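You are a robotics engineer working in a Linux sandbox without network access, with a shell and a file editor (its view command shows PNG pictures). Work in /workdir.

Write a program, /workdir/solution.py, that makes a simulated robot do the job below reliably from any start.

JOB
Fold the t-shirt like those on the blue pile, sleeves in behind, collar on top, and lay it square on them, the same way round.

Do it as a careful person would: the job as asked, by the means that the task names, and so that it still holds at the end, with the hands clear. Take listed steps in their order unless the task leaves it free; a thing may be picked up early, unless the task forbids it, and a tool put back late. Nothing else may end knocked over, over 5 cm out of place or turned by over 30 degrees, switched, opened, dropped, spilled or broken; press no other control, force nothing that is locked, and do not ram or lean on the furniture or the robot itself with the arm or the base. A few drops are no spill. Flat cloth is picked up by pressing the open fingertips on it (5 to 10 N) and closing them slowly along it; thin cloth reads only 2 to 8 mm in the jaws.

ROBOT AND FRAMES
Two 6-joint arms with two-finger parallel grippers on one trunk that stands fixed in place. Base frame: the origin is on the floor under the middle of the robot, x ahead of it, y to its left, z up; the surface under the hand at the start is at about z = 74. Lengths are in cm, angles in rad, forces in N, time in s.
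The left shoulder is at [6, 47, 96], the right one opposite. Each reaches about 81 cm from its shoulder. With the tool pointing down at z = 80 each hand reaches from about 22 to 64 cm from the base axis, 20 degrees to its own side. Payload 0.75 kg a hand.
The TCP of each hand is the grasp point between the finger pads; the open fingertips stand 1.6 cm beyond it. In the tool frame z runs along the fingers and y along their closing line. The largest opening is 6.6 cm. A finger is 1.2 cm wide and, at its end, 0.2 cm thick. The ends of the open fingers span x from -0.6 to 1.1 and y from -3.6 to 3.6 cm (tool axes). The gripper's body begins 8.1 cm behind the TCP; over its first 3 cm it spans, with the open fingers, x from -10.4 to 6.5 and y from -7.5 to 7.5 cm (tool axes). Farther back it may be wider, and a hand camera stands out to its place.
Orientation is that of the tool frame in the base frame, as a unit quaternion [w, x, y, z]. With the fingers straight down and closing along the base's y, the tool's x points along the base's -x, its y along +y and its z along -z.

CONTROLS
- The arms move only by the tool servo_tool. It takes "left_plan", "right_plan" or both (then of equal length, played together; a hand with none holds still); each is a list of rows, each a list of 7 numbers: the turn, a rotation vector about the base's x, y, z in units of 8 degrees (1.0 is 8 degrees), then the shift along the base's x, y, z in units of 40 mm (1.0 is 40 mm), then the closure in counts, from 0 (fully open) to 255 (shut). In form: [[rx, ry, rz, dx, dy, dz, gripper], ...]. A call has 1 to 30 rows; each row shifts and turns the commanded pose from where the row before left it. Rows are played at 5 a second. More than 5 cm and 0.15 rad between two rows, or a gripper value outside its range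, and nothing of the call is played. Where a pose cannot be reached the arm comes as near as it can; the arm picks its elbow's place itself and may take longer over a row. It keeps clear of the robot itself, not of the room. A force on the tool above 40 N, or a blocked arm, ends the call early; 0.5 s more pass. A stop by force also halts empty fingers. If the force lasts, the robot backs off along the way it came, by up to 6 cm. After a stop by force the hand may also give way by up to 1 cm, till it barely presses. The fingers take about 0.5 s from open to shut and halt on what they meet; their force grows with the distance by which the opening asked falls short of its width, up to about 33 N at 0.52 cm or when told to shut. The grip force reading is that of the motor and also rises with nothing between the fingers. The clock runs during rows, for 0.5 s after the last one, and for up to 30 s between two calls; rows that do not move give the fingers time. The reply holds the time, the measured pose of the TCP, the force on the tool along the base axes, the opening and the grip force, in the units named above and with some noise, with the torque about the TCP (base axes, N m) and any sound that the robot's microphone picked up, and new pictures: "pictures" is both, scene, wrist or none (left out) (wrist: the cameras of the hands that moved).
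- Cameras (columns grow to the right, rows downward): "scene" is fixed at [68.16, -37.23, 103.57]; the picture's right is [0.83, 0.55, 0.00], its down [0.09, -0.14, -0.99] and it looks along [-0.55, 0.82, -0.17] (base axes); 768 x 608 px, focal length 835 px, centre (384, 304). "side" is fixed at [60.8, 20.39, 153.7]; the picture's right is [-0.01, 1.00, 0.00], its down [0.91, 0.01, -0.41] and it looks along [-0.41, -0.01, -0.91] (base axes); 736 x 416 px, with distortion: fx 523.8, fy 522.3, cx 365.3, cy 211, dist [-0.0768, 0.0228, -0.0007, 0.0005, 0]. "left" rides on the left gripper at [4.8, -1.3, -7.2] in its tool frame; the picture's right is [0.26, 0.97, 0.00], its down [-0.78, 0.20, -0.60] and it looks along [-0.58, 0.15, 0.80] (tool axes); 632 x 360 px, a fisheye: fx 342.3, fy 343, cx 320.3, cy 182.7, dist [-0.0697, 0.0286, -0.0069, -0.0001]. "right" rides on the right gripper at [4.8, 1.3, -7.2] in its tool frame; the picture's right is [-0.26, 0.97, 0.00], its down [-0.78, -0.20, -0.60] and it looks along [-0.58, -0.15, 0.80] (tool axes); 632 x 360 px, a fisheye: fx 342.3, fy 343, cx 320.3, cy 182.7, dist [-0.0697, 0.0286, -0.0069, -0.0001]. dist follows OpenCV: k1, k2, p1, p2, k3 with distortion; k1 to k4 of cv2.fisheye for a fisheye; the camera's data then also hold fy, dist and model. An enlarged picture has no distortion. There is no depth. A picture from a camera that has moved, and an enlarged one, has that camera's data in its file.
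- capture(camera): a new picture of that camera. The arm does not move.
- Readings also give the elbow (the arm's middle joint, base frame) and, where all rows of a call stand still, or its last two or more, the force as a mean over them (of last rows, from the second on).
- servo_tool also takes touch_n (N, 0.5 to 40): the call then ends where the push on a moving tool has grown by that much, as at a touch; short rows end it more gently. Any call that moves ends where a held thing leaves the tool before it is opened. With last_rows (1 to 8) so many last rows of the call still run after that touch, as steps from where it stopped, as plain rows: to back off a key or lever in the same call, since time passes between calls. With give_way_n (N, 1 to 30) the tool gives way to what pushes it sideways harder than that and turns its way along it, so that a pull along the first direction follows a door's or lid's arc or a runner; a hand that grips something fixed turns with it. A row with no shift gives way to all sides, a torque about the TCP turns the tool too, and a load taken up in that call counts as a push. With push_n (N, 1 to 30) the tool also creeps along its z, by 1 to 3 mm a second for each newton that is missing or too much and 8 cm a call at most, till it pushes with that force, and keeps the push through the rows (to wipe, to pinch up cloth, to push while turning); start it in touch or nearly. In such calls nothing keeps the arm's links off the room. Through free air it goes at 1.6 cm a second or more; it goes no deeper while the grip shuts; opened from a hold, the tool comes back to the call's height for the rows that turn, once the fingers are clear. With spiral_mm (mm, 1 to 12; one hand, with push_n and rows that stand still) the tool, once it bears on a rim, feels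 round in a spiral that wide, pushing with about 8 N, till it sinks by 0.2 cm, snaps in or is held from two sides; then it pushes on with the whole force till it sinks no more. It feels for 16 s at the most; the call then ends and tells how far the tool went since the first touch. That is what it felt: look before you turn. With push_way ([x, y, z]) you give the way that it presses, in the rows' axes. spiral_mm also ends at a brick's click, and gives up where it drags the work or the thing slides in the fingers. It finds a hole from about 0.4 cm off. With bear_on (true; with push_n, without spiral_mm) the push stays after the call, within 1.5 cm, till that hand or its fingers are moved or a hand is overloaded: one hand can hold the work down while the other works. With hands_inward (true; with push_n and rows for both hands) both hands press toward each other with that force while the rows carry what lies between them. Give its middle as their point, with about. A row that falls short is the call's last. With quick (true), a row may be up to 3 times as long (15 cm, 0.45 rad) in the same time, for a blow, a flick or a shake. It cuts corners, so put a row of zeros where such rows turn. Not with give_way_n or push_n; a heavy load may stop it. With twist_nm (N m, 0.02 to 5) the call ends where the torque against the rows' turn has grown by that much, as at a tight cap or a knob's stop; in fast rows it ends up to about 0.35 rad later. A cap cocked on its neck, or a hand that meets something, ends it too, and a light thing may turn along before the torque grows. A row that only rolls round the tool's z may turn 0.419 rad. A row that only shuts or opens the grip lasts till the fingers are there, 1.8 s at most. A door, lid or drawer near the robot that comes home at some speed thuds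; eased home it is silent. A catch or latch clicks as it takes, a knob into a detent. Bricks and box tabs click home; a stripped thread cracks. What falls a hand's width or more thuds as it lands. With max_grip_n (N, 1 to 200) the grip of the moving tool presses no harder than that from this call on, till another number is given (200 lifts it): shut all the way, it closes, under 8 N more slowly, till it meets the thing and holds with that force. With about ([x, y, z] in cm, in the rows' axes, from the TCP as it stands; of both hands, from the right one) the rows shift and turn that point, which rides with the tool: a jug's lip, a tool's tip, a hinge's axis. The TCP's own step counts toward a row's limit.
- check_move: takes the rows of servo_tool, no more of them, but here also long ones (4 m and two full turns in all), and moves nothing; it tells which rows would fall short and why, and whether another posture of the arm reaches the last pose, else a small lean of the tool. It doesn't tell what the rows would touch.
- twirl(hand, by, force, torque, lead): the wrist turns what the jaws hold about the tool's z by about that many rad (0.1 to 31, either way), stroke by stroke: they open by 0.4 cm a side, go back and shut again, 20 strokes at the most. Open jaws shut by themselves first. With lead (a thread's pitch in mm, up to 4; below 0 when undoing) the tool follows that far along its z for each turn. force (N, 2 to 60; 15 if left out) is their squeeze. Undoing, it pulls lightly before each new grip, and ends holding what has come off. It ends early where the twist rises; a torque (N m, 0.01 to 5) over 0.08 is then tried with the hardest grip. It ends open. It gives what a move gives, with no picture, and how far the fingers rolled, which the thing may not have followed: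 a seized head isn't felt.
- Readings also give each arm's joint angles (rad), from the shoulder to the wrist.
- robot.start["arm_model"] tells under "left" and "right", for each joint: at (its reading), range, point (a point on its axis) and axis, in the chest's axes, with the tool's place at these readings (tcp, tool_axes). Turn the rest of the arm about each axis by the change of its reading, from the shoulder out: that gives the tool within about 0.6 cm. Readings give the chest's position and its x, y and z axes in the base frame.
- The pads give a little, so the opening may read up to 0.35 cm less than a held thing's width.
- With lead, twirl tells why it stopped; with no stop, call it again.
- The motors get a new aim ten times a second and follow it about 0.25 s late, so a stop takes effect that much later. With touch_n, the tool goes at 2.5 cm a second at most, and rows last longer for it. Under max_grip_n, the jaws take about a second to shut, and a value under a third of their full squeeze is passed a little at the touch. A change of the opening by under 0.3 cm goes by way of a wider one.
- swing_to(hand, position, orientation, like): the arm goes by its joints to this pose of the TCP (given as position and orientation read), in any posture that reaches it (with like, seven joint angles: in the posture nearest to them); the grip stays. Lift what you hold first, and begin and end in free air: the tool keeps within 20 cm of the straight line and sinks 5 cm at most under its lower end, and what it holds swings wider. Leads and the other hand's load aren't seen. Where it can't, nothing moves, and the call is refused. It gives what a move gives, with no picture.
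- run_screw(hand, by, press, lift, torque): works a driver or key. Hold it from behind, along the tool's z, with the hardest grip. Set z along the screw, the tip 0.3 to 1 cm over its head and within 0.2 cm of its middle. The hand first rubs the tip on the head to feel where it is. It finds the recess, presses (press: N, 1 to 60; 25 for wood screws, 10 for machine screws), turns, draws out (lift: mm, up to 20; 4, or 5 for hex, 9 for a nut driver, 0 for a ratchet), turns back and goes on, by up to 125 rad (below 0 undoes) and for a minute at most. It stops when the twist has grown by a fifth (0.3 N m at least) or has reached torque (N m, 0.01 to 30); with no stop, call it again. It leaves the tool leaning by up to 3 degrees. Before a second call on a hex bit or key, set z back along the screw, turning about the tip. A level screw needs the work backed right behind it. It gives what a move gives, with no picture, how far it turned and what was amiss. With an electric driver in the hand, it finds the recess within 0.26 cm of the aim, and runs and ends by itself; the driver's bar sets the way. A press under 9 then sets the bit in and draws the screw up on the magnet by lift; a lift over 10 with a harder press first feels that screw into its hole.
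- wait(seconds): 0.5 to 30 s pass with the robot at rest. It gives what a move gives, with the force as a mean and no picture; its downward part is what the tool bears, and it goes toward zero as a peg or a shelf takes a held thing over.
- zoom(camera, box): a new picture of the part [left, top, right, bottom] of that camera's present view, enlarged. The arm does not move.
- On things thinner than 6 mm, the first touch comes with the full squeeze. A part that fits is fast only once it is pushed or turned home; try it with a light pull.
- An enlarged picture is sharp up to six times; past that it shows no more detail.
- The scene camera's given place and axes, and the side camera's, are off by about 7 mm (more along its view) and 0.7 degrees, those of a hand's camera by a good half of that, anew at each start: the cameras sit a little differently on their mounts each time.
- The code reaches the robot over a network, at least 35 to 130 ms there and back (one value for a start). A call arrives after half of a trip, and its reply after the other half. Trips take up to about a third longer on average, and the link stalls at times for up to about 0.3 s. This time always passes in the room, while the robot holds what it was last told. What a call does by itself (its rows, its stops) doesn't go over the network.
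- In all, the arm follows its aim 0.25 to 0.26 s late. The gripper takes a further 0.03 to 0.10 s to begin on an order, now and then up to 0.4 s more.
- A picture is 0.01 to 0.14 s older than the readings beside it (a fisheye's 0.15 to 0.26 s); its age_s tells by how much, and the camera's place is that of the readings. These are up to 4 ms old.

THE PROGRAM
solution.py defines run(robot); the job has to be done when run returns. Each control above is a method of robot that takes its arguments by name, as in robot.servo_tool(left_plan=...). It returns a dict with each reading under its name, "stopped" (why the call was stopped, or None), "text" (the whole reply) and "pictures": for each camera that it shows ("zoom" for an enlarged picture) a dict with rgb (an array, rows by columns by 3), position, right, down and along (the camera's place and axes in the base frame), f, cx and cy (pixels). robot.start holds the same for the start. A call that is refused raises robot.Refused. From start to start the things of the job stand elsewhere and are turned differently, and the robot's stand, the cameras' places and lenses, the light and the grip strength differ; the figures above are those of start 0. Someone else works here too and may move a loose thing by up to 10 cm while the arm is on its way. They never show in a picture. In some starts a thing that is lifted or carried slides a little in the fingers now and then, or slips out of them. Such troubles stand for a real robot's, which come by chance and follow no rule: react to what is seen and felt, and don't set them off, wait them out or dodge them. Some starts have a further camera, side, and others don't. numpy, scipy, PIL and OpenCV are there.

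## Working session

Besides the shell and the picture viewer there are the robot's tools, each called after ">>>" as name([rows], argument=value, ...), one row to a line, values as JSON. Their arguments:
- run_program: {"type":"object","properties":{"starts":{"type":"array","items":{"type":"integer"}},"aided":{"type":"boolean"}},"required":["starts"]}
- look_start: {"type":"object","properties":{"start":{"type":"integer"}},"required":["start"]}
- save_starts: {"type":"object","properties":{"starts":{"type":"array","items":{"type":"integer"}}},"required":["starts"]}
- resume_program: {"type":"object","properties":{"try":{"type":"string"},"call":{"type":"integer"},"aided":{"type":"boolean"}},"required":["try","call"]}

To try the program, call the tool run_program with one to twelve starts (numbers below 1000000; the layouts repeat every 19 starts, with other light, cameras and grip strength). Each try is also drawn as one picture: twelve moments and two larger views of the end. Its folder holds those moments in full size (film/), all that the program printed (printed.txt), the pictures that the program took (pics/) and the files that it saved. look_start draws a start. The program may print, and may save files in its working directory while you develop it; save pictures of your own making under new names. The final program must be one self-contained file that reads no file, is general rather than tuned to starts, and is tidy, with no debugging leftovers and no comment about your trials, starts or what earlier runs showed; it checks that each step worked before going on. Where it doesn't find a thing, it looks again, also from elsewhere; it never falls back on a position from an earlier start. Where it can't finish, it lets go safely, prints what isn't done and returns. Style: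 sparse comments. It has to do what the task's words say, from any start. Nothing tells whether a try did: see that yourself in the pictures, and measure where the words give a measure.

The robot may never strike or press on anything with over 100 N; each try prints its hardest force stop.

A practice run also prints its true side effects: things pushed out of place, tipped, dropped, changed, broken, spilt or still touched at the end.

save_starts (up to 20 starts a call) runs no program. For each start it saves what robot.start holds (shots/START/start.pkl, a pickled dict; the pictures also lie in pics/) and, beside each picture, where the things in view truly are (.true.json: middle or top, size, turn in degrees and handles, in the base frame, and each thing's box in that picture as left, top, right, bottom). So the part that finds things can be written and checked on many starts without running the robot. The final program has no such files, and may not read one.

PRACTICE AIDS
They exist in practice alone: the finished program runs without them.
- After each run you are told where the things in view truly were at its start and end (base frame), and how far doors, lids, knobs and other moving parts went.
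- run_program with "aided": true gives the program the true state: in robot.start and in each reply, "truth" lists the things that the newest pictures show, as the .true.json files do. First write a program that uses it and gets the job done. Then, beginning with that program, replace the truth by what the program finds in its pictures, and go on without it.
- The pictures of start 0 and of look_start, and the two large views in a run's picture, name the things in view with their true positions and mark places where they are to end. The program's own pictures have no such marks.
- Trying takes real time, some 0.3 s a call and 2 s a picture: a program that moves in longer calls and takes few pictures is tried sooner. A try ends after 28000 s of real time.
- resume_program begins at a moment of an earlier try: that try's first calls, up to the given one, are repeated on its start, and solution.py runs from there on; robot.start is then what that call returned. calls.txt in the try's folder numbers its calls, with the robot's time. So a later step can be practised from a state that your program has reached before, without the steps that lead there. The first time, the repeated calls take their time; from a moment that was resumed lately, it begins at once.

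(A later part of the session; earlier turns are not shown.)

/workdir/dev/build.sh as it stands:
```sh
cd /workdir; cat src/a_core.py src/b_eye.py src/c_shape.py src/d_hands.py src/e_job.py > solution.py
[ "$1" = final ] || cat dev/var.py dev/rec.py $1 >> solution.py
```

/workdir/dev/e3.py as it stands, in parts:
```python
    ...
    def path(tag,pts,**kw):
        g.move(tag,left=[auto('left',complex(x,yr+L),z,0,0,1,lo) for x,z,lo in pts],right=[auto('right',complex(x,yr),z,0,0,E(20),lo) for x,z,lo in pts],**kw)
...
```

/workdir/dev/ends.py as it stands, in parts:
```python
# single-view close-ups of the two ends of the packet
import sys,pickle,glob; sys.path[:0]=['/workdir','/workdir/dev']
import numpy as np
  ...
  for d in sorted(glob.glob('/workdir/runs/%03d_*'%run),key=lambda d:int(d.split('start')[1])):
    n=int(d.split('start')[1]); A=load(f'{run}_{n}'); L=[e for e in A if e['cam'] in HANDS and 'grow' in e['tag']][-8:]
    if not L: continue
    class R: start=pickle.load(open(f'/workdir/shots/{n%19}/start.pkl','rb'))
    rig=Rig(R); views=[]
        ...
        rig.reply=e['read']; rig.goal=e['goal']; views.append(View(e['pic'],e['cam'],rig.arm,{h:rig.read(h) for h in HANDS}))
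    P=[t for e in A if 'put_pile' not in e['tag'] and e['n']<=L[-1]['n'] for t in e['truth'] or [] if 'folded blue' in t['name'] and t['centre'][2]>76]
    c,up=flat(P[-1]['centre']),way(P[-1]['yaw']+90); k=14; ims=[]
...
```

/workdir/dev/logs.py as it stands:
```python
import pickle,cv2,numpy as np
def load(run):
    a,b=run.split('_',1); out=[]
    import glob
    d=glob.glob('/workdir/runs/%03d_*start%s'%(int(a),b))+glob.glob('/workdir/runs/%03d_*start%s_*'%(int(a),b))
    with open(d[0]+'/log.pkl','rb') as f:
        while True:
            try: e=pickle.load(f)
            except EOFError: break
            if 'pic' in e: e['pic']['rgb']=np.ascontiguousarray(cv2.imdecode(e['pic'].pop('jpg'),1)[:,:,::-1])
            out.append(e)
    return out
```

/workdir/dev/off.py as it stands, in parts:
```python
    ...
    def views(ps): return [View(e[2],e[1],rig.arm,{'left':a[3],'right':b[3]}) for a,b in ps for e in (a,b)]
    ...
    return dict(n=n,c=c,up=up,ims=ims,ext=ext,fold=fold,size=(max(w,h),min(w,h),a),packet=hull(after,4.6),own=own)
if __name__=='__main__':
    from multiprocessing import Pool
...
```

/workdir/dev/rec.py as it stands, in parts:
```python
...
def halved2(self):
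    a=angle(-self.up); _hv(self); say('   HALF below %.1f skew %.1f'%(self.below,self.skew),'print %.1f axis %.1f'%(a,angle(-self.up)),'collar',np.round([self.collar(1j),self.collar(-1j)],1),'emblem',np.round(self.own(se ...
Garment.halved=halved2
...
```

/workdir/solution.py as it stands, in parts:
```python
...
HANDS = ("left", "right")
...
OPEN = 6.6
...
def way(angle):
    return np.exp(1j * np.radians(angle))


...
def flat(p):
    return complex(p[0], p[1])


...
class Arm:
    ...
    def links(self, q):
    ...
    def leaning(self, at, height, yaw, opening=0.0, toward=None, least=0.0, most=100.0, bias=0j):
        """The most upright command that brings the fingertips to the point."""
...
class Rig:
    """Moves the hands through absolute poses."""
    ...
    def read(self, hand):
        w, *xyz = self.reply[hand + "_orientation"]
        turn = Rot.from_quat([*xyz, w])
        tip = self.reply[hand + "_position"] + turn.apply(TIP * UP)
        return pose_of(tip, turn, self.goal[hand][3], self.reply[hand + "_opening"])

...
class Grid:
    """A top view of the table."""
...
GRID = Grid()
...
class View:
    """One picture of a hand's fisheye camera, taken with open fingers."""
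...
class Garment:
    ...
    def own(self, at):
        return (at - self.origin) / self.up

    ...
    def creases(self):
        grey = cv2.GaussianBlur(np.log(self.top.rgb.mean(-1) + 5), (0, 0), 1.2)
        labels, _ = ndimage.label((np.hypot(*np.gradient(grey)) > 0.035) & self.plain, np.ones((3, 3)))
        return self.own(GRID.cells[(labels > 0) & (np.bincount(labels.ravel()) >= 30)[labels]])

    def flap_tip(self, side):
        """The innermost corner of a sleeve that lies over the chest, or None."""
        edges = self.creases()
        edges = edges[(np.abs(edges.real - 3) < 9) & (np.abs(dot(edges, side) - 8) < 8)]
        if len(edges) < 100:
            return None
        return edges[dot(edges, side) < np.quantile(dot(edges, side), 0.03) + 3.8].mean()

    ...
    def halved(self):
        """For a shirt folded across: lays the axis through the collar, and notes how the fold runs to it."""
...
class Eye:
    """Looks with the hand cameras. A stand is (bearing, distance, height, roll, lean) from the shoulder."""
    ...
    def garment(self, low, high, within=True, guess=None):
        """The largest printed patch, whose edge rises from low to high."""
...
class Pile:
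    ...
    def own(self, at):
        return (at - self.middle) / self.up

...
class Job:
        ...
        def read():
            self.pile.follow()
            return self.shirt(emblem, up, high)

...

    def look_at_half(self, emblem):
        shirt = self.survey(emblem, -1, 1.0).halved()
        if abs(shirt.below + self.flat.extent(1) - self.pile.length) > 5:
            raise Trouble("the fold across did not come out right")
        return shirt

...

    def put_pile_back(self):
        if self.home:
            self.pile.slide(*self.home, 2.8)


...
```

View /tmp/packet_true.png

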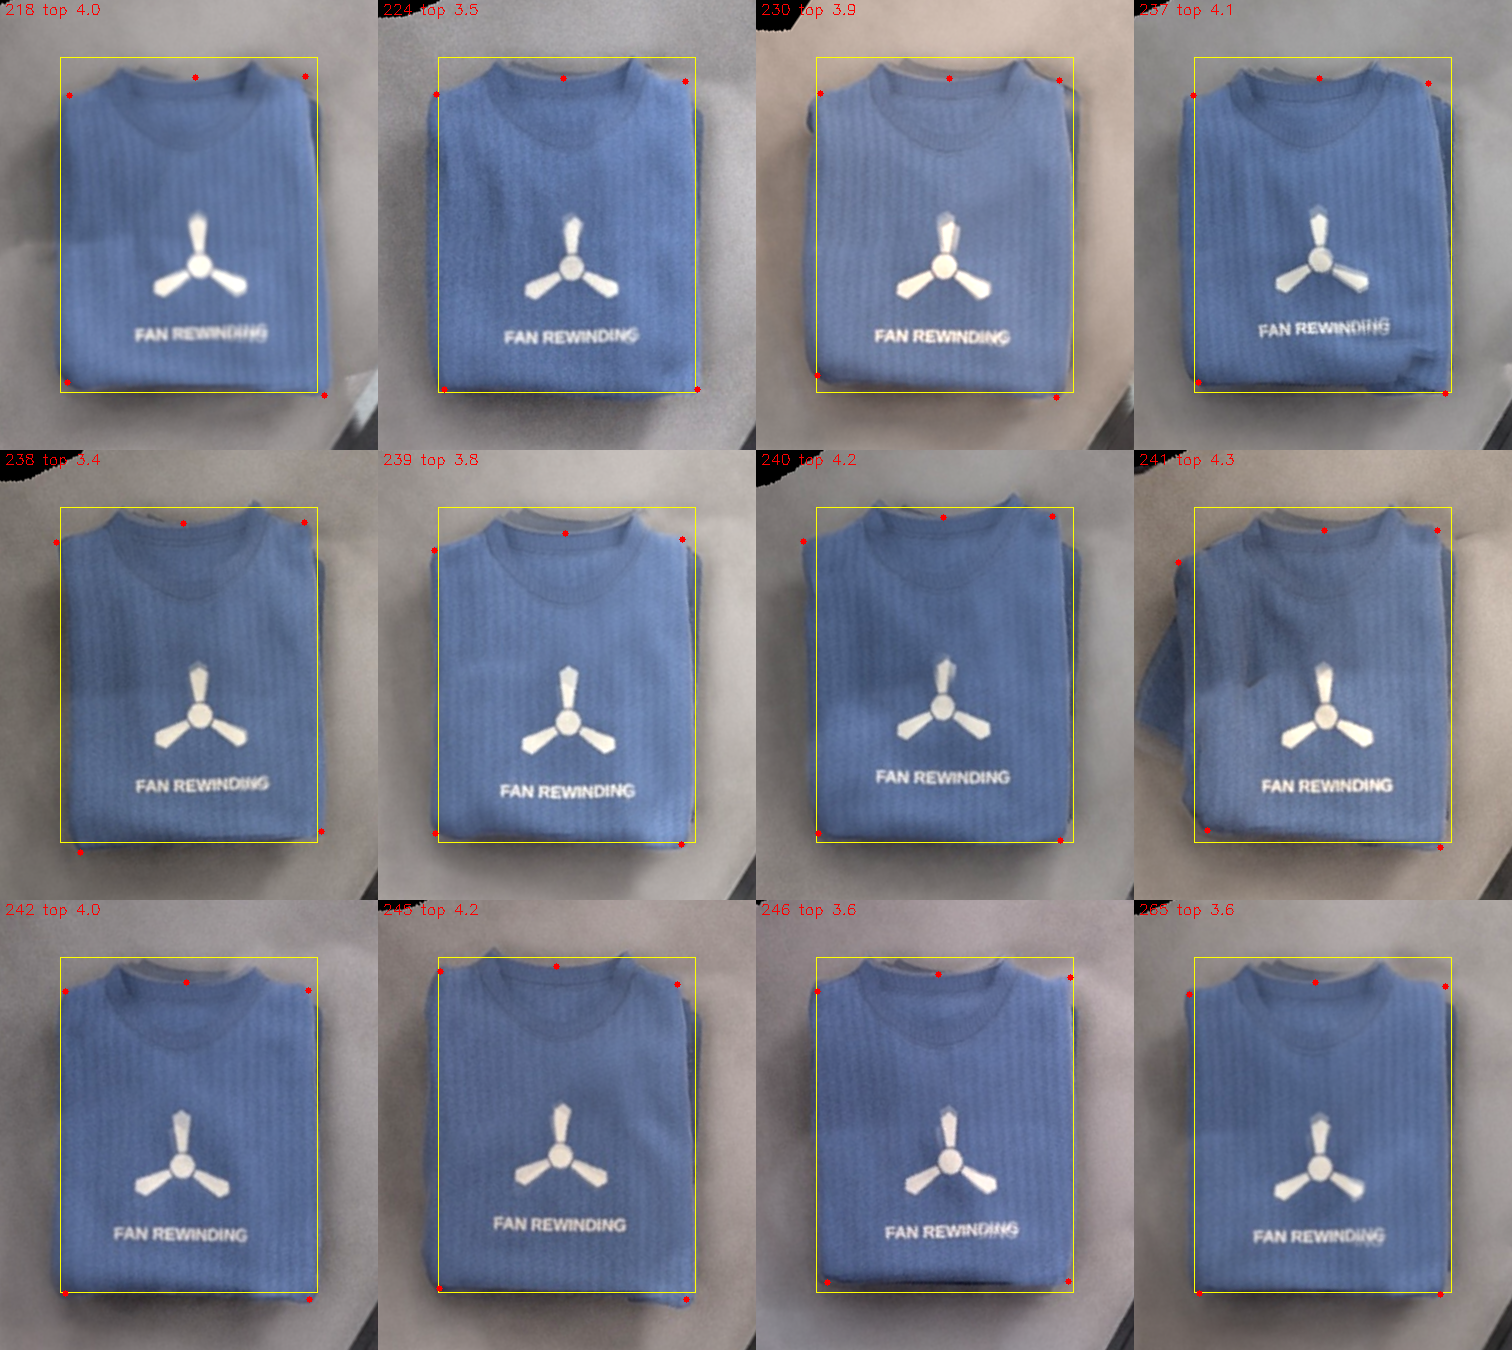

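```bash
cd /workdir && grep -v '^    [TP]\|slide\|GLIDE\|PLAN\|^MAP\|seen' runs/032_start241/out.txt | sed 's/try_twice.//;s/lift_shoulders.take_shoulders.//;s/ err=\[[^]]*\]//;s/ t=[0-9/]*//' | cut -c1-170 | grep -v 'approach\|rise\|pat' | head -70; python - <<'EOF'
import pickle,numpy as np
from solution import *
class R: start=pickle.load(open('/workdir/shots/9/start.pkl','rb'))
a=Rig(R).arm['right']; print(a.shoulder,a.upper,a.fore,a.hand); print(np.round(R.start['arm_model']['right']['range'],2).tolist())
for r in (22,25,28,31,34,38):
    at=a.foot+r*way(39); q=a.leaning(at,0,32,OPEN,-way(32),least=-15); e,w,ax,t=a.links(q)
    print(r,np.round(q[4:6],1),'fore tilt %.0f'%np.degrees(np.arccos(-ax[3][2])),'wrist %.0f'%np.degrees(np.arccos(ax[3]@ax[5])),'elbow',np.round(e-a.shoulder,1),'span %.1f'%np.linalg.norm(w-a.shoulder))
EOF
```

```text
layout 13 None wall 1777.952122926712
errors [-0.3 -0.2 -0.2 -0.3 -0.3 -0.8] [-2.  -0.2 -0.2  4.8  0.2 -1.8]
   box find_things.__init__ (44.7-43.5j) ang -1.7  35.3 x 26.8 emblem (-5.4-0j)
   SHOULDER right [23.8 +7.1j 19.6+16.6j 18.7+18.9j 17.8+20.6j]
31 take.pinch.press.settle r p=[65.7 -8.8  0.7] yaw=37 ln=35 F=[-8. -6.  3.] op=4.51
32 take.pinch.press r p=[66.  -8.6  0.7] yaw=37 ln=36 F=[-2. -2.  3.] op=4.51
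33 take.pinch.press r p=[66.1 -8.5  0.6] yaw=37 ln=36 F=[-8. -6.  9.] op=4.51
34 take.pinch.shut r p=[65.9 -7.6  0.7] yaw=37 ln=39 F=[2. 2. 9.] op=0.32
35 drag r p=[66.9 -7.5  1.3] yaw=41 ln=41 F=[-9. -5.  3.] op=0.32
   tip (1.5-7.4j) extent 22.7 39.7
42 bare_shoulder.open_sleeve.settle l p=[39.4  3.1  1.6] yaw=4 ln=2 F=[-4.  6.  2.] op=4.54
43 bare_shoulder.open_sleeve.shut l p=[39.6  2.9  1.6] yaw=4 ln=2 F=[-5.  7.  1.] op=0.26
44 bare_shoulder.open_sleeve l p=[22.4 -7.2  9. ] yaw=4 ln=2 F=[-3.  9.  0.] op=0.26
45 bare_shoulder.open_sleeve l p=[22.4 -7.4  9.8] yaw=4 ln=2 F=[-3.  9. -0.] op=3.01
   tip None extent 21.9 43.4
   SHOULDER left [22.4 -8.5j 18.4-18.j  17.4-20.3j 16.7-22.j ]
55 take.pinch.press.settle l p=[ 29.4 -14.    0.4] yaw=83 ln=19 F=[-3.  9.  8.] op=4.48
56 take.pinch.shut l p=[ 29.7 -14.3   0.3] yaw=83 ln=20 F=[ 1. -1.  9.] op=0.35
57 lift_shoulders.lift.lift.carry l p=[29.9 -9.4 16. ] yaw=83 ln=11 F=[-0. -0. -4.] op=0.32
57 lift_shoulders.lift.lift.carry r p=[63.  -3.9 15.9] yaw=44 ln=40 F=[10.  8. -1.] op=0.32
59 fold_across.carry l p=[23.8 42.5 64. ] yaw=-1 ln=41 F=[-0. -0. -3.] op=0.32
59 fold_across.carry r p=[23.8  6.2 64.3] yaw=1 ln=79 F=[-0.  2. -2.] op=0.32
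60 fold_across.carry l p=[60.9 42.4 28.7] yaw=-1 ln=13 F=[-8. -0. -4.] op=0.32
60 fold_across.carry r p=[61.   5.4 29.4] yaw=4 ln=64 F=[-8. -7. -3.] op=0.29
61 fold_across.carry l p=[31.  43.   1.6] yaw=-1 ln=0 F=[ 1. -1.  2.] op=0.32
61 fold_across.carry r p=[31.3  4.9  1.6] yaw=2 ln=5 F=[2. 3. 2.] op=0.29
62 fold_across l p=[30.4 43.   2.2] yaw=-1 ln=1 F=[ 3.  0. -3.] op=4.51
62 fold_across r p=[30.5  4.3  0.8] yaw=2 ln=5 F=[ 4. 10. -3.] op=4.45
   HALF below 12.9 skew -1.2 print -2.3 axis -1.9 collar [21.5+7.3j 22.1-7.3j] emblem -0.2j hems [11.3+16.9j 15.2-24.8j]
   HALF below 12.9 skew -1.0 print -0.8 axis -1.9 collar [21.6+7.3j 22.1-7.3j] emblem -0.2j hems [11.2+17.j  15.2-24.7j]
121 lift_side.take_side.take_side.pinch.press.settle l p=[56.8  8.8  0.5] yaw=-183 ln=14 F=[-9.  7.  7.] op=5.98
121 lift_side.take_side.take_side.pinch.press.settle r p=[31.9 10.9  0.9] yaw=13 ln=28 F=[ -3. -10.  10.] op=5.95
122 lift_side.take_side.take_side.pinch.press l p=[57.   8.7  0.5] yaw=-183 ln=14 F=[ 1. -1. 10.] op=5.98
122 lift_side.take_side.take_side.pinch.press r p=[32.1 11.1  0.9] yaw=13 ln=28 F=[-3. -9. 12.] op=5.95
123 lift_side.take_side.take_side.pinch.shut l p=[57.1  8.4  0.5] yaw=-183 ln=16 F=[ 2. -1. 12.] op=0.83
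123 lift_side.take_side.take_side.pinch.shut r p=[32.2 11.3  0.9] yaw=13 ln=28 F=[-1. -0. 10.] op=0.74
SIDE fold -12.7 shoulder 18.8 hem 17.1 pinch [-10.3  14.6]
124 lift_side.lift.lift.carry l p=[57.4 10.4  9.8] yaw=-184 ln=14 F=[-1. -0. -2.] op=0.77
124 lift_side.lift.lift.carry r p=[32.  12.6 10. ] yaw=15 ln=29 F=[ 2.  0. -3.] op=0.7
125 fold_sides.carry l p=[56.   0.2 40.6] yaw=-66 ln=58 F=[-2.  1. -1.] op=0.58
125 fold_sides.carry r p=[ 69.6 -21.7  40.6] yaw=144 ln=58 F=[-10.  -1.  -4.] op=0.67
126 fold_sides.carry l p=[ 19.  -22.2  27.6] yaw=-66 ln=45 F=[-0.  8. -3.] op=0.38
126 fold_sides.carry r p=[ 32.6 -45.6  28.3] yaw=143 ln=12 F=[2. 2. 1.] op=0.64
127 fold_sides.carry l p=[48.5 -4.   5.7] yaw=-56 ln=20 F=[-7.  6.  3.] op=0.38
127 fold_sides.carry r p=[ 63.2 -25.9   6.1] yaw=143 ln=14 F=[-4.  2.  2.] op=0.64
128 fold_sides l p=[49.8 -2.8  4.4] yaw=-56 ln=20 F=[ 6. -7.  0.] op=2.5
128 fold_sides r p=[ 64.5 -26.8   5.5] yaw=142 ln=15 F=[0. 0. 1.] op=2.53
   TROUBLE _t ('it does not lie square',)
[  6.   -47.    95.99] 30.59138113913787 29.995484660195107 21.57328716060529
[[-3.05, 3.05], [-1.82, 1.22], [0.0, 0.0], [0.03, 3.11], [-3.05, 3.05], [-1.83, 2.2], [-3.05, 3.05]]
22 [2.5 1.6] fore tilt 17 wrist 14 elbow [ 9.2  7.6 28.2] span 20.9
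25 [5.1 3.2] fore tilt 19 wrist 13 elbow [ 9.9  8.2 27.8] span 22.8
28 [5.1 3.2] fore tilt 23 wrist 17 elbow [10.9  9.  27.1] span 25.8
31 [7.6 4.8] fore tilt 25 wrist 16 elbow [11.6  9.7 26.6] span 27.7
34 [10.2  6.4] fore tilt 26 wrist 15 elbow [12.4 10.4 26. ] span 29.6
38 [12.7  7.9] fore tilt 30 wrist 15 elbow [13.5 11.4 25. ] span 32.5
```

View /tmp/half.png

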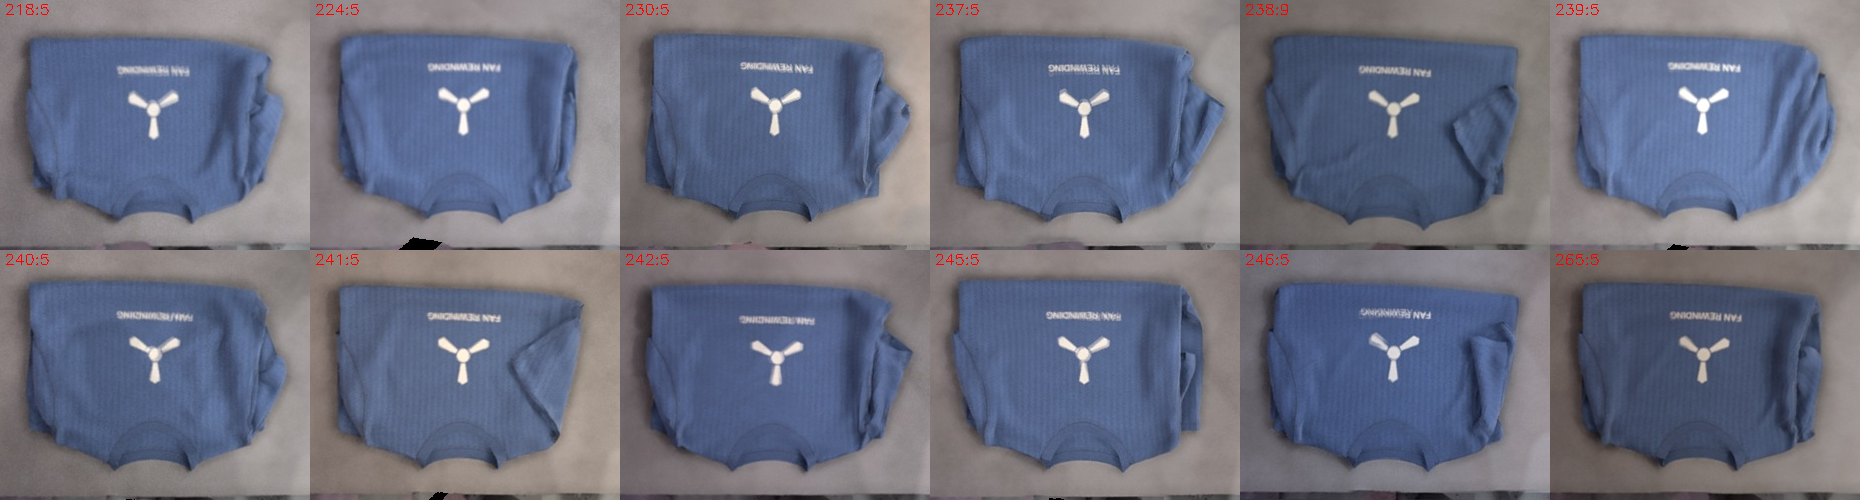

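```bash
cd /workdir && sh dev/build.sh final && diff old/r27/solution.py solution.py; cat > dev/flaps.py <<'EOF'
# the half-folded shirts of all logged tries: is the held side's sleeve over the chest, and where did it end
import sys,pickle,glob,os; sys.path[:0]=['/workdir','/workdir/dev']
import numpy as np
from solution import *
from logs import load
def one(d):
  try:
    run=int(os.path.basename(d)[:3]); n=int(d.split('start')[1]); A=load(f'{run}_{n}')
    L=[e for e in A if e['cam'] in HANDS and 'look_at_half' in e['tag']][-8:]
    if len(L)<8: return
    class R: start=pickle.load(open(f'/workdir/shots/{n%19}/start.pkl','rb'))
    rig=Rig(R); eye=Eye(rig)
    for h in HANDS: rig.arm[h].errors=L[-1]['errors'][h]
    for e in L:
        rig.reply=e['read']; rig.goal=e['goal']; eye.views.append(View(e['pic'],e['cam'],rig.arm,{h:rig.read(h) for h in HANDS}))
    s=eye.garment(0.5,1.0,GRID.cells.imag>-3).halved(); tip=s.flap_tip(1j)
    k=5; g=Grid(-17-4j,25+32j,k); at=(s.at(g.cells)-GRID.low)*GRID.scale
    im=cv2.remap(s.top.rgb.astype(np.float32),np.float32(at.imag),np.float32(at.real),cv2.INTER_CUBIC)
    B=[e for e in A if 'put_pile' not in e['tag'] and e['truth']]; last=max([i for i,e in enumerate(B) if 'grow' in e['tag']] or [len(B)-1]); B=B[:last+1]
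    P=[t for e in B for t in e['truth'] if 'folded blue' in t['name'] and t['centre'][2]>76][-1]; T=[t for e in B for t in e['truth'] if 'work' in t['name']][-1]
    H=[t for e in L for t in e['truth'] or [] if 'work' in t['name']][-1]
    return dict(run=run,n=n,tip=tip,im=im,creases=s.creases(),cuff=s.own(flat(H['own_corners'][3])),z=H['own_corners'][3][2]-74,end=(flat(T['own_corners'][3])-flat(P['centre']))/way(P['yaw']+90),endz=T['own_corners'][3][2]-77.9)
  except Exception as e: print(d,repr(e)[:60])
if __name__=='__main__':
    from multiprocessing import Pool
    ds=[d for r in(14,15,16,17,21,22,23,31,32) for d in sorted(glob.glob('/workdir/runs/%03d_*'%r))]
    with Pool(2) as p: rs=[r for r in p.map(one,ds) if r]
    pickle.dump(rs,open('/tmp/flaps.pkl','wb')); print(len(rs),'flagged',sum(r['tip'] is not None for r in rs))
    rs.sort(key=lambda r:r['cuff'].imag)
    for i,r in enumerate(rs):
        if i<14 or r['end'].imag>7: print(r['run'],r['n'],'cuff',np.round(r['cuff'],1),'z %.1f'%r['z'],'tip',r['tip'] and np.round(r['tip'],1),'end',np.round(r['end'],1),'%.1f'%r['endz'])
    print('other flagged',[(r['n'],complex(np.round(r['tip']))) for r in rs[14:] if r['tip'] is not None])
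EOF
time python dev/flaps.py
```

```text
777c777
<         path = [shifted(q, up=floor + 0.8 * out / max(outward[-1], 10)) for q, out in zip(path, outward)]
---
>         path = [shifted(q, up=floor + min(out / 12, 0.3 + out / 50)) for q, out in zip(path, outward)]
956c956,957
<     SHOULDER, SHOULDER_IN, SHOULDER_BITE, SIDE_BITE = 11.8, 2.2, 4.5, 6.0
---
>     SHOULDER, SHOULDER_IN, SHOULDER_BITE = 11.8, 2.2, 4.5
>     SIDE_BITE, SIDE_BULGE = 6.0, 0.4
1089c1090
<         line = 0.5j * self.pile.width
---
>         line = 1j * (self.pile.width / 2 - self.SIDE_BULGE)
1102c1103
<         ahead = (left + right + shirt.below - self.flat.extent(1)) / 2 + 0.4
---
>         ahead = (left + right + shirt.below - self.flat.extent(1)) / 2 + 0.1
1108,1109c1109,1110
<         half = pile.width / 2
<         landing = half - self.SIDE_BITE / 2 + 1.1
---
>         half = pile.width / 2 - self.SIDE_BULGE
>         landing = half - self.SIDE_BITE / 2 + 1.5
1118c1119
<         self.hands.carry(hold, over((-0.8, 2 * half + 5), (-0.8 - 1j * (half + 11), 2 * half - 3)), step=3.5)
---
>         self.hands.carry(hold, over((0, 2 * half + 5), (-1j * (half + 11), 2 * half - 3)), step=3.5)
/workdir/runs/023_start194 Trouble('no shirt is to be seen')
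102 flagged 83
23 178 cuff (1.8+10.3j) z 0.6 tip (5+3.8j) end (3.2+5.8j) 0.1
32 241 cuff (2.5+10.8j) z 2.3 tip (2.8+10.7j) end (-3+20.9j) -3.8
23 185 cuff (4.8+11.2j) z 1.5 tip (3.5+11.9j) end (4.3-2.1j) 1.0
32 238 cuff (4.8+12.5j) z 2.6 tip (4.8+12.1j) end (3.7-4.1j) 1.0
23 190 cuff (2.9+13.3j) z 3.1 tip (3.1+10.5j) end (3.9-3.2j) 2.5
17 132 cuff (2+14.2j) z 1.5 tip (3.9+14.6j) end (4.2+0.9j) 1.5
15 80 cuff (2.6+14.2j) z 2.1 tip (3.7+14.5j) end (2+1j) 2.1
22 176 cuff (2.3+15.2j) z 3.0 tip (2.5+14.4j) end (-26.3+17.5j) 1.7
31 232 cuff (3+15.4j) z 2.8 tip (3.6+14.6j) end (5.3-2.7j) 2.1
21 137 cuff (1.9+15.8j) z 3.8 tip (2.3+13.6j) end (6.3-1.7j) 0.9
21 143 cuff (1.6+16.3j) z 4.0 tip (-0.2+15.1j) end (4.1-0.7j) 2.0
17 127 cuff 16.4j z 2.7 tip (3.1+9.1j) end (1.7-0.1j) 1.7
23 195 cuff (0.3+17.2j) z 3.4 tip (2.8+15j) end (3.2+0.3j) 1.6
22 175 cuff (1.7+17.5j) z 3.8 tip (0.4+10.4j) end (2.3-1.5j) 1.3
31 227 cuff (0.8+20.5j) z 3.8 tip (5+13.5j) end (-3.5+9.6j) 0.1
17 114 cuff (0.7+20.6j) z 1.9 tip None end (-3.6+7.7j) 0.6
14 69 cuff (2.9+20.7j) z 0.5 tip None end (-30.7+16.8j) 0.3
17 115 cuff (0.9+21.3j) z 1.1 tip (0.2+13.2j) end (-4.8+7.3j) 0.1
16 104 cuff (-1.1+22.2j) z 1.1 tip (4.4+12.2j) end (-19.1+26.6j) -2.8
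17 129 cuff (-0.7+22.7j) z 2.5 tip (4.3+13.6j) end (-18.8+18.5j) -1.4
16 96 cuff (-2.1+23j) z 0.1 tip (3.1+11.2j) end (-28.1+22.4j) -3.8
14 59 cuff (-0.1+24.1j) z 2.8 tip (-1+11.4j) end (-23.6+10.3j) -3.8
17 119 cuff (2.3+24.2j) z 0.2 tip None end (-26+14.6j) -3.7
other flagged [(86, (2+14j)), (117, (6+15j)), (173, (5+6j)), (58, 15j), (231, (1+12j)), (227, (5+13j)), (146, (6+15j)), (224, (4+13j)), (187, (3+13j)), (177, (3+15j)), (99, (10+11j)), (115, 13j), (176, (2+14j)), (145, (4+13j)), (210, (-0+14j)), (95, (4+13j)), (189, (5+13j)), (172, (4+14j)), (60, (2+15j)), (180, (2+13j)), (144, (3+13j)), (246, (3+15j)), (171, (3+13j)), (104, (4+12j)), (186, (5+13j)), (130, (4+14j)), (113, (5+14j)), (129, (4+14j)), (122, (3+13j)), (96, (3+11j)), (70, (3+14j)), (265, (4+14j)), (91, (7+14j)), (218, 13j), (161, (5+14j)), (120, (6+15j)), (155, (1+14j)), (123, (4+14j)), (209, (3+14j)), (92, (9+1j)), (109, (-1+13j)), (64, (8+15j)), (100, (1+14j)), (59, (-1+11j)), (102, (1+14j)), (85, (3+14j)), (147, (4+14j)), (242, (2+14j)), (98, (5+14j)), (219, (6+12j)), (184, (1+14j)), (218, (6+12j)), (84, (9+11j)), (108, (2+15j)), (181, (2+15j)), (200, (3+14j)), (74, (2+12j)), (236, 13j), (78, (3+14j)), (87, (4+15j)), (230, (3+15j)), (239, (3+14j)), (240, (-1+14j)), (230, (6+15j)), (116, (5+13j)), (237, (6+15j)), (135, (2+15j)), (75, (2+14j)), (112, (-0+13j))]
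real	0m33.369s
user	0m59.362s
sys	0m4.334s
```

View /workdir/runs/032_start241/film.png

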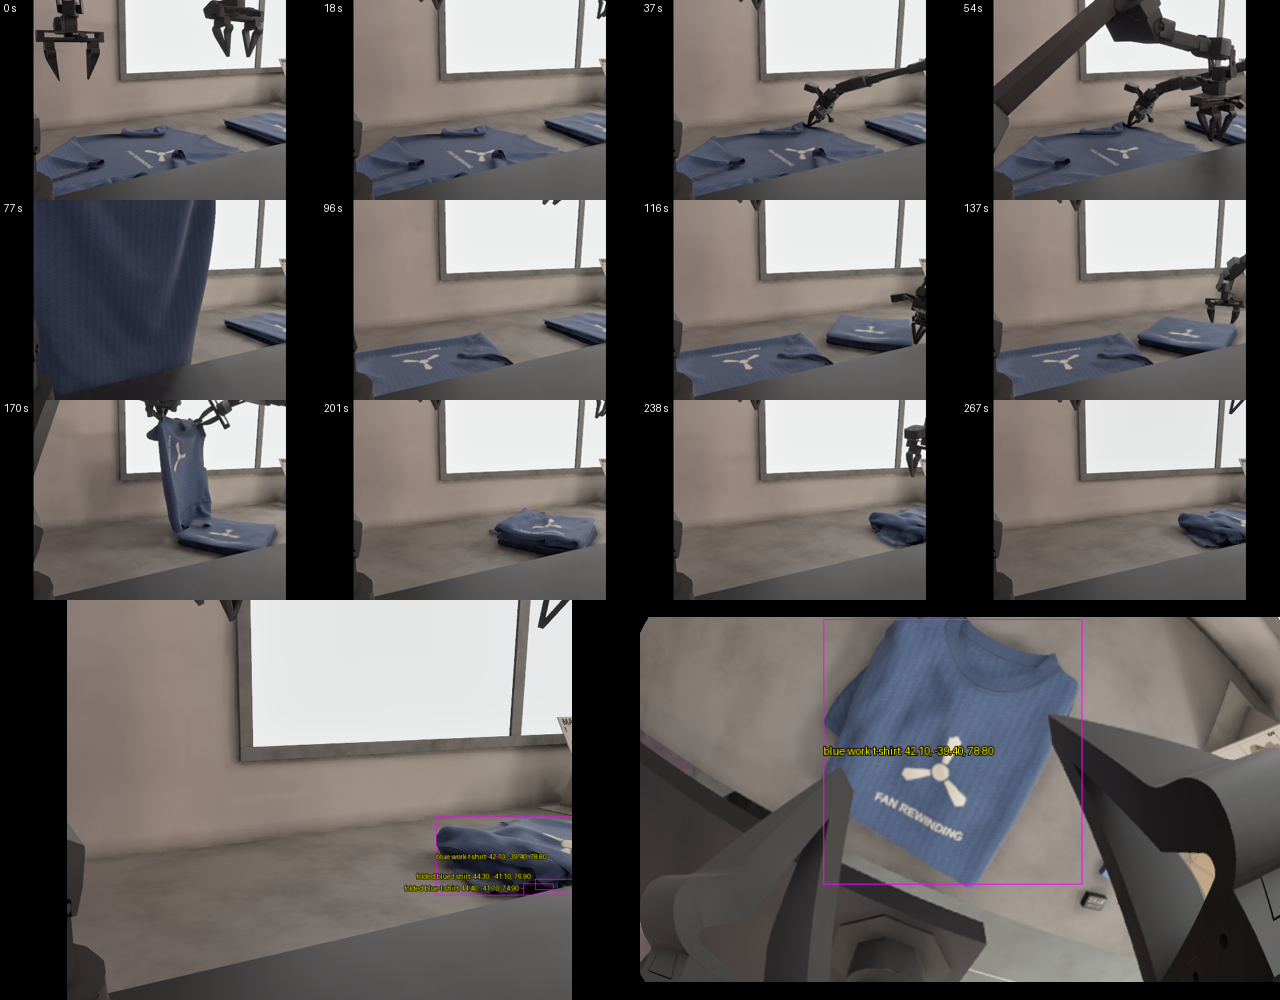

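```bash
cd /workdir && ls && grep -n "SIDE_BITE" src/*.py && wc -l src/*.py solution.py
```

```text
dev
old
pics
runs
shots
solution.py
src
start0
src/e_job.py:111:    SIDE_BITE, SIDE_BULGE = 6.0, 0.4
src/e_job.py:249:        poses = {"left": self.hands.on_cloth("left", shirt.at(places["left"]), along - 180, self.SIDE_BITE, 0.4),
src/e_job.py:250:                 "right": self.hands.on_cloth("right", shirt.at(places["right"]), along, self.SIDE_BITE, 0.4, 20)}
src/e_job.py:264:        landing = half - self.SIDE_BITE / 2 + 1.5
   242 src/a_core.py
   256 src/b_eye.py
   183 src/c_shape.py
   165 src/d_hands.py
   326 src/e_job.py
  1172 solution.py
  2344 total
```

```bash
cd /workdir && cat src/e_job.py
```

```text
class Pile:
    """Where the pile is, and how the right hand slides it by pushing at its foot, staying below y = fence."""

    HEIGHT = 3.9

    def __init__(self, eye, hands, within):
        self.eye, self.hands, self.arm = eye, hands, hands.rig.arm["right"]
        seen = eye.garment(0.7, 2.5, within).squared()
        self.length, self.width = seen.length + 1, seen.width + 1
        self.middle, self.up, self.top = seen.at(0.5), seen.up, self.HEIGHT
        self.fence = np.inf
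        self.note(eye.garment(self.top, self.top, within))

    def at(self, own):
        return self.middle + own * self.up

    def own(self, at):
        return (at - self.middle) / self.up

    def ground(self, margin):
        own = self.own(GRID.cells)
        return (np.abs(own.real) < self.length / 2 + margin) & (np.abs(own.imag) < self.width / 2 + margin)

    def top_shirt(self):
        guess = self.print, self.at(self.emblem), self.up / self.turn
        return self.eye.garment(self.top, self.top, self.ground(10), guess)

    def note(self, seen):
        """The pile is followed by the print of its top shirt."""
        self.print, self.emblem, self.turn = seen.print, self.own(seen.emblem), self.up / seen.up

    def follow(self):
        seen = self.top_shirt()
        self.up = seen.up * self.turn
        self.middle = seen.emblem - self.emblem * self.up

    def grow(self, shirt):
        """Takes the shirt as the top one, and tells whether it lies square."""
        self.top, self.print = self.top + 2, shirt.print
        seen = self.eye.find(self.top_shirt)
        off = abs(seen.emblem - self.at(self.emblem))
        self.note(seen)
        return off < 4.5 and abs(angle(self.turn)) < 12 and GRID.value(self.ground(3), seen.cells).mean() > 0.98

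    def strokes(self, middle, up, to_middle, to_up):
        """For arrays of moves: where to push, which way, the poses passed, and how awkward that is."""
        shift, turn = to_middle - middle + 1e-6, np.angle(to_up / up) + 1e-6
        push = unit(shift) * np.exp(-0.5j * turn) / up
        inward = 1j ** np.rint(angle(push) / 90)
        sideways, slant = np.abs(inward.imag) > 0.5, push / inward
        depth = np.where(sideways, self.width, self.length) / 2
        lever = self.length * self.width / 6.4 * 2 * np.sin(turn / 2) / abs(shift)
        offset = -(lever + depth * slant.imag) / slant.real
        room = np.where(sideways, self.length / 2 - 7 + 1.5 * np.sign(offset * inward.imag), self.width / 2 - 5.5)
        touch = inward * (1j * np.clip(offset, -room, room) - depth)
        swing = np.exp(1j * np.linspace(0, 1, 7)[:, None] * turn)
        middles, ups = middle + shift * (swing - 1) / (swing[-1] - 1), up * swing
        nearest = (middles.real - (abs(ups.real) * self.length + abs(ups.imag) * self.width) / 2)
        tips = middles + ups * (touch - 2 * inward)
        reach = abs(tips - self.arm.foot)
        faults = (abs(angle(slant)) / 4 - 4, abs(offset) - room,
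                  27 - tips.real.min(0), tips.imag.max(0) + 4 - self.fence,
                  25 - reach[0], (30 - reach.min(0)) / 8,
                  np.minimum(21, nearest[[0, -1]].min(0)) - nearest.min(0))
        return touch, inward, middles, ups, 10 + abs(shift) + 10 * abs(turn) + 8 * np.maximum(faults, 0).sum(0)

    def stroke(self, middle, up):
        """The one push that leads there, or the first of the best two."""
        rng = np.random.default_rng(0)
        stops = np.r_[middle, (middle + self.middle) / 2 + rng.normal(0, 7, (8000, 2)) @ [1, 1j]]
        turns = np.r_[up, self.up * way(rng.normal(angle(up / self.up) / 2, 20, 8000))]
        touch, inward, middles, ups, cost = self.strokes(self.middle, self.up, stops, turns)
        faults = np.maximum([43 - stops.real, 4 - abs(stops - self.middle)], 0).sum(0)
        cost[1:] += (self.strokes(stops, turns, middle, up)[-1] + 8 * faults)[1:]
        touch, inward, middles, ups = (a[..., cost.argmin()] for a in (touch, inward, middles, ups))

        def at(n, back=0.0):
            tip, yaw = middles[n] + ups[n] * (touch - back * inward), angle(ups[n]) + 90 * abs(inward.imag)
            return self.arm.leaning(tip, 0, yaw, OPEN, -ups[n] * inward, least=-15)

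        path = [at(n) for n in range(len(ups))]
        self.hands.glide("right", [at(0, 3.5)] + path)
        reached = np.argmin([abs(flat(q - self.hands.rig.goal["right"])) for q in path])
        self.middle, self.up = middles[reached], ups[reached]
        self.hands.nudge(["right"], -3 * inward * self.up, 1.5)
        self.hands.rise(["right"])

    def slide(self, middle, up, slack):
        for pushes in itertools.count():
            if max(abs(self.middle - middle), abs(angle(up / self.up)) / 3) < max(slack, pushes / 2):
                return
            if pushes == 8:
                raise Trouble("the pile does not slide as it is pushed")
            self.stroke(middle, up)
            with contextlib.suppress(Trouble):
                self.eye.find(self.follow, "right", self.at(patch(-18 - 12j, 6 + 12j)), self.top)


class Job:
    """The shirt is hung from its shoulders and draped on the table, which folds it across. It is then hung from
    the line of one side fold and draped on the pile, which puts both sides and the sleeves behind. For that, the
    pile is slid to where both hands reach it, and back afterwards.
    """

    NECK, LAY = 48.3 - 13j, 31 + 5j
    DOCK, DOCK_UP = 48 - 24.5j, way(-62)
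    SIDE = {"left": -1j, "right": 1j}
    SHOULDER, SHOULDER_IN, SHOULDER_BITE = 11.8, 2.2, 4.5
    SIDE_BITE, SIDE_BULGE = 6.0, 0.4

    def __init__(self, robot):
        self.rig = Rig(robot)
        self.eye, self.hands = Eye(self.rig), Hands(self.rig)
        self.flat = self.pile = self.home = None

    def find_things(self):
        self.flat = self.eye.garment(0.5, 0.5)
        own = self.flat.own(GRID.cells)
        elsewhere = np.any([dot(own, d) > self.flat.extent(d) for d in 1j ** np.arange(4)], 0)
        self.pile = Pile(self.eye, self.hands, elsewhere)

    def shirt(self, emblem, up, high=0.5):
        return self.eye.garment(0.5, high, ~self.pile.ground(1), (self.flat.print, emblem, up))

    def survey(self, emblem, up, high=0.5):
        def read():
            self.pile.follow()
            return self.shirt(emblem, up, high)

        return self.eye.find(read)

    def look_at_shoulder(self, shirt, hand, moved=0j):
        side = self.SIDE[hand]

        def read():
            seen = self.shirt(shirt.emblem + moved, shirt.up)
            edge = np.array([seen.collar(side), seen.shoulder(side, self.SHOULDER)])
            if not GRID.value(seen.top.seen, seen.at(edge + 1)).all():
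                raise Trouble("a shoulder is not to be seen")
            return seen

        return self.eye.find(read, hand, shirt.at(patch(-10 - 9 * side, 27 + 22 * side)) + moved)

    def open_sleeve(self, shirt, tip, height):
        """The left hand turns the near sleeve off the chest, about the line on which it is folded."""
        arm = self.rig.arm["left"]
        q = arm.level(shirt.at(tip), height, angle(1j * shirt.up), 4.5)
        self.hands.approach({"left": q}, 4)
        self.hands.settle({"left": q})
        self.hands.shut(["left"])
        if self.hands.held("left") > 0.08:
            hinge = shirt.rim(tip.real + 2, -1j)
            spread = hinge + np.conj(tip - hinge) * unit(shirt.rim(tip.real + 13, -1j) - hinge) ** 2
            arc = [(shirt.at(tip + share * (spread - tip)), z)
                   for share, z in ((0.1, 9), (0.35, 17), (0.65, 18), (1.06, 14))]
            end = shirt.at(spread + 2)
            arc.append((complex(max(end.real, 22.5), end.imag), 9))
            self.rig.go({"left": [arm.leaning(at, z, q[3]) for at, z in arc]}, step=3)
        self.hands.nudge(["left"], up=1, opening=3, least=2)
        self.hands.rise(["left"])

    def bare_shoulder(self, shirt, moved):
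        shirt = self.look_at_shoulder(shirt, "left", moved)
        for height in (1.6, 1.1, 0.7):
            tip = shirt.flap_tip(-1j)
            if tip is None or (shirt.collar(-1j) - shirt.shoulder(-1j, self.SHOULDER + 1)).real < 10:
                break
            self.open_sleeve(shirt, tip, height)
            shirt = self.look_at_shoulder(shirt, "left")
        return shirt

    def take(self, shirt, hand):
        side = self.SIDE[hand]
        edge = shirt.shoulder(side, self.SHOULDER)
        if (shirt.collar(side) - edge).real > 9:
            edge = shirt.shoulder(side, self.SHOULDER - 2)
        if (shirt.collar(side) - edge).real > 9:
            raise Trouble("a shoulder does not lie open")
        yaw = angle(-shirt.up) + 15 * side.imag
        q = self.hands.on_cloth(hand, shirt.at(edge - self.SHOULDER_IN), yaw, self.SHOULDER_BITE)
        self.hands.pinch({hand: q}, 7, 0.22, {hand: -0.4 * shirt.up})
        return flat(self.rig.goal[hand])

    def take_shoulders(self, shirt):
        """The first hand draws the shirt to where the second has room and reach."""
        if shirt.at(20).real < self.NECK.real - 1:
            shirt = self.look_at_shoulder(shirt, "right")
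            self.take(shirt, "right")
            shift = self.NECK - shirt.at(20)
            moved = self.hands.drag("right", complex(shift.real, min(shift.imag, shift.real / 2)))
            self.take(self.bare_shoulder(shirt, moved), "left")
        else:
            near = self.take(self.bare_shoulder(shirt, 0), "left")
            moved = self.hands.drag("left", complex(min(24.5 - near.real, 0), min(self.NECK.imag - near.imag, 0)), 6)
            self.take(self.look_at_shoulder(shirt, "right", moved), "right")

    def draw_in(self):
        """Finds the shirt anew and drags it by its chest to where both shoulders are within reach."""
        shirt = self.survey(self.flat.emblem, self.flat.up)
        shift = self.NECK - shirt.at(20)
        if abs(shift) < 4:
            return shirt
        at = shirt.emblem + 15 * unit(shift)
        hand = min(HANDS, key=lambda h: abs(at - self.rig.arm[h].foot))
        q = self.hands.on_cloth(hand, at, angle(at - self.rig.arm[hand].foot), self.SHOULDER_BITE)
        self.hands.pinch({hand: q}, 7, 0.18, {hand: 0j})
        moved = self.hands.drag(hand, 0.8 * shift)
        self.hands.let_go()
        return self.survey(shirt.emblem + moved, shirt.up)

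    def lift_shoulders(self, shirt):
        self.take_shoulders(shirt)
        grip = self.flat.shoulder(1j, self.SHOULDER - 3) + 3 * (1j - 0.45) - self.SHOULDER_IN
        return self.hands.lift(Hold(self.rig, 2 * grip.imag - self.SHOULDER_BITE), -2 + 4j, 18), grip

    def fold_across(self, hold, grip):
        """Drapes the lower half on the table and lays the upper half back over it. Returns the emblem's place."""
        below = self.pile.length / 2 + self.pile.emblem.real + 0.5
        top, drop = grip.real + below, grip.real + self.flat.extent(-1)
        hold.span += 3.8
        hold.twist = dict.fromkeys(HANDS, -90)
        end = self.LAY + 0.5j * hold.span
        hem = end + 2 * top - drop
        # The hem is brushed over the table, sideways and then forward, so that its corners spread.
        brush = [(37 + 6j, 110, drop + 5, -2), (34 + 10j, 100, drop - 2, -2), (hem - 6.5, 90, drop - 2, -2)]
        self.hands.carry(hold, [(42 + 4j, 135, 46, 0)] + brush + [(hem - 6.5, 90, drop + 6, -2)], pause=6)
        self.hands.carry(hold, [(hem - 6, 90, drop, -1), (hem + 15.5, 92, drop - 6.5, -1),
                                (end + top + 1.5, 90, top + 0.5, -1)], step=3)
        self.hands.carry(hold, [(end + top - 2, 90, top - 1, 0), (end + 4, 90, 5, 0), (end, 90, 0.8, 0)], step=3.5)
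        self.hands.nudge(HANDS, -0.5, 1, opening=self.SHOULDER_BITE, least=3)
        self.hands.rise(HANDS)
        return end + grip.real

    def look_at_half(self, emblem):
        shirt = self.survey(emblem, -1, 1.0).halved()
        if abs(shirt.below + self.flat.extent(1) - self.pile.length) > 5:
            raise Trouble("the fold across did not come out right")
        return shirt

    def take_side(self, shirt):
        """Pinches all layers on the line of a side fold: by the fold across, and just inside the hidden hem."""
        line = 1j * (self.pile.width / 2 - self.SIDE_BULGE)
        fold, shoulder = shirt.rim(line, -1), shirt.rim(line, 1)
        hem = self.flat.extent(-1) + 2 * fold.real
        places = {"left": fold + 2.3 + 0.2j, "right": shoulder - np.clip(shoulder.real - hem + 2.5, 4, 7.5) - 0.4j}
        along = angle(-shirt.up)
        poses = {"left": self.hands.on_cloth("left", shirt.at(places["left"]), along - 180, self.SIDE_BITE, 0.4),
                 "right": self.hands.on_cloth("right", shirt.at(places["right"]), along, self.SIDE_BITE, 0.4, 20)}
        stepped = self.hands.pinch(poses, 13, 0.45, {"left": 0.8 * shirt.up, "right": -2 * shirt.up})
        return [(places[h] + stepped[h] / shirt.up).real for h in HANDS]

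    def lift_side(self, shirt):
        """Returns the hold, and how far its middle lies ahead of the shirt's."""
        left, right = self.take_side(shirt)
        ahead = (left + right + shirt.below - self.flat.extent(1)) / 2 + 0.1
        return self.hands.lift(Hold(self.rig, right - left + 2.5, 18), 2j, 12), ahead

    def fold_sides(self, hold, ahead):
        """Drapes the side that hangs lowest on the pile, and lays the front back over it."""
        pile = self.pile
        half = pile.width / 2 - self.SIDE_BULGE
        landing = half - self.SIDE_BITE / 2 + 1.5

        def over(*places):
            return [(pile.at(ahead + own), angle(-pile.up), pile.top + height, 0) for own, height in places]

        middle, heading, *_ = hold.station
        hold.twist["left"] -= 10
        self.hands.carry(hold, [(middle + 1j, heading, 30, 0), (44 + 4j, 50, 48, 0), (46, 80, 50, 0)]
                         + over((1j * (half + 6), 2 * half + 10)), pause=3)
        self.hands.carry(hold, over((0, 2 * half + 5), (-1j * (half + 11), 2 * half - 3)), step=3.5)
        hold.twist["left"] += 10
        self.hands.carry(hold, over((-1j * (half - 1), 2 * half - 1), (1j * (landing - 3), 5), (1j * landing, 1.5)),
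                         step=3.5)
        self.hands.nudge(HANDS, 1j * pile.up, opening=2.5, least=3)
        self.hands.rise(HANDS, 4j * pile.up)

    def pat(self):
        """Presses the side fold that was draped, which stands highest."""
        pile = self.pile
        across, line = 1j * pile.up, -1j * (pile.width / 2 - 4)
        spots = [pile.arm.leaning(pile.at(line + along), pile.top + 0.5, angle(across), OPEN, across, -20)
                 for along in (7, -3, -13)]
        self.hands.approach({"right": spots[0]}, 8)
        self.rig.move({"right": [shifted(q, up=up) for q in spots for up in (8, 0, 0, 8)]}, step=3)
        self.hands.rise(["right"])

    def try_twice(self, step, shirt, look_again):
        try:
            return step(shirt)
        except Trouble:
            self.hands.let_go()
            return step(look_again())

    def fold(self):
        self.eye.learn()
        try:
            self.find_things()
        except Trouble:
            self.eye.find(self.find_things)
        emblem = self.fold_across(*self.try_twice(self.lift_shoulders, self.flat, self.draw_in))
        self.pile.fence = self.look_at_half(emblem).cells.imag.min()
        self.home = self.pile.middle, self.pile.up
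        self.pile.slide(self.DOCK, self.DOCK_UP, 2.5)
        self.fold_sides(*self.try_twice(self.lift_side, self.look_at_half(emblem), lambda: self.look_at_half(emblem)))
        self.pile.fence = np.inf
        self.pat()
        if not self.pile.grow(self.flat):
            raise Trouble("it does not lie square")

    def put_pile_back(self):
        if self.home:
            self.pile.slide(*self.home, 2.8)


def run(robot):
    job = Job(robot)
    for step, aim in ((job.fold, "folding the shirt onto the pile"), (job.put_pile_back, "putting the pile back")):
        try:
            step()
        except (Trouble, robot.Refused) as trouble:
            print(f"Not done: {aim}; {trouble}.")
            with contextlib.suppress(Trouble, robot.Refused):
                job.hands.let_go()
```

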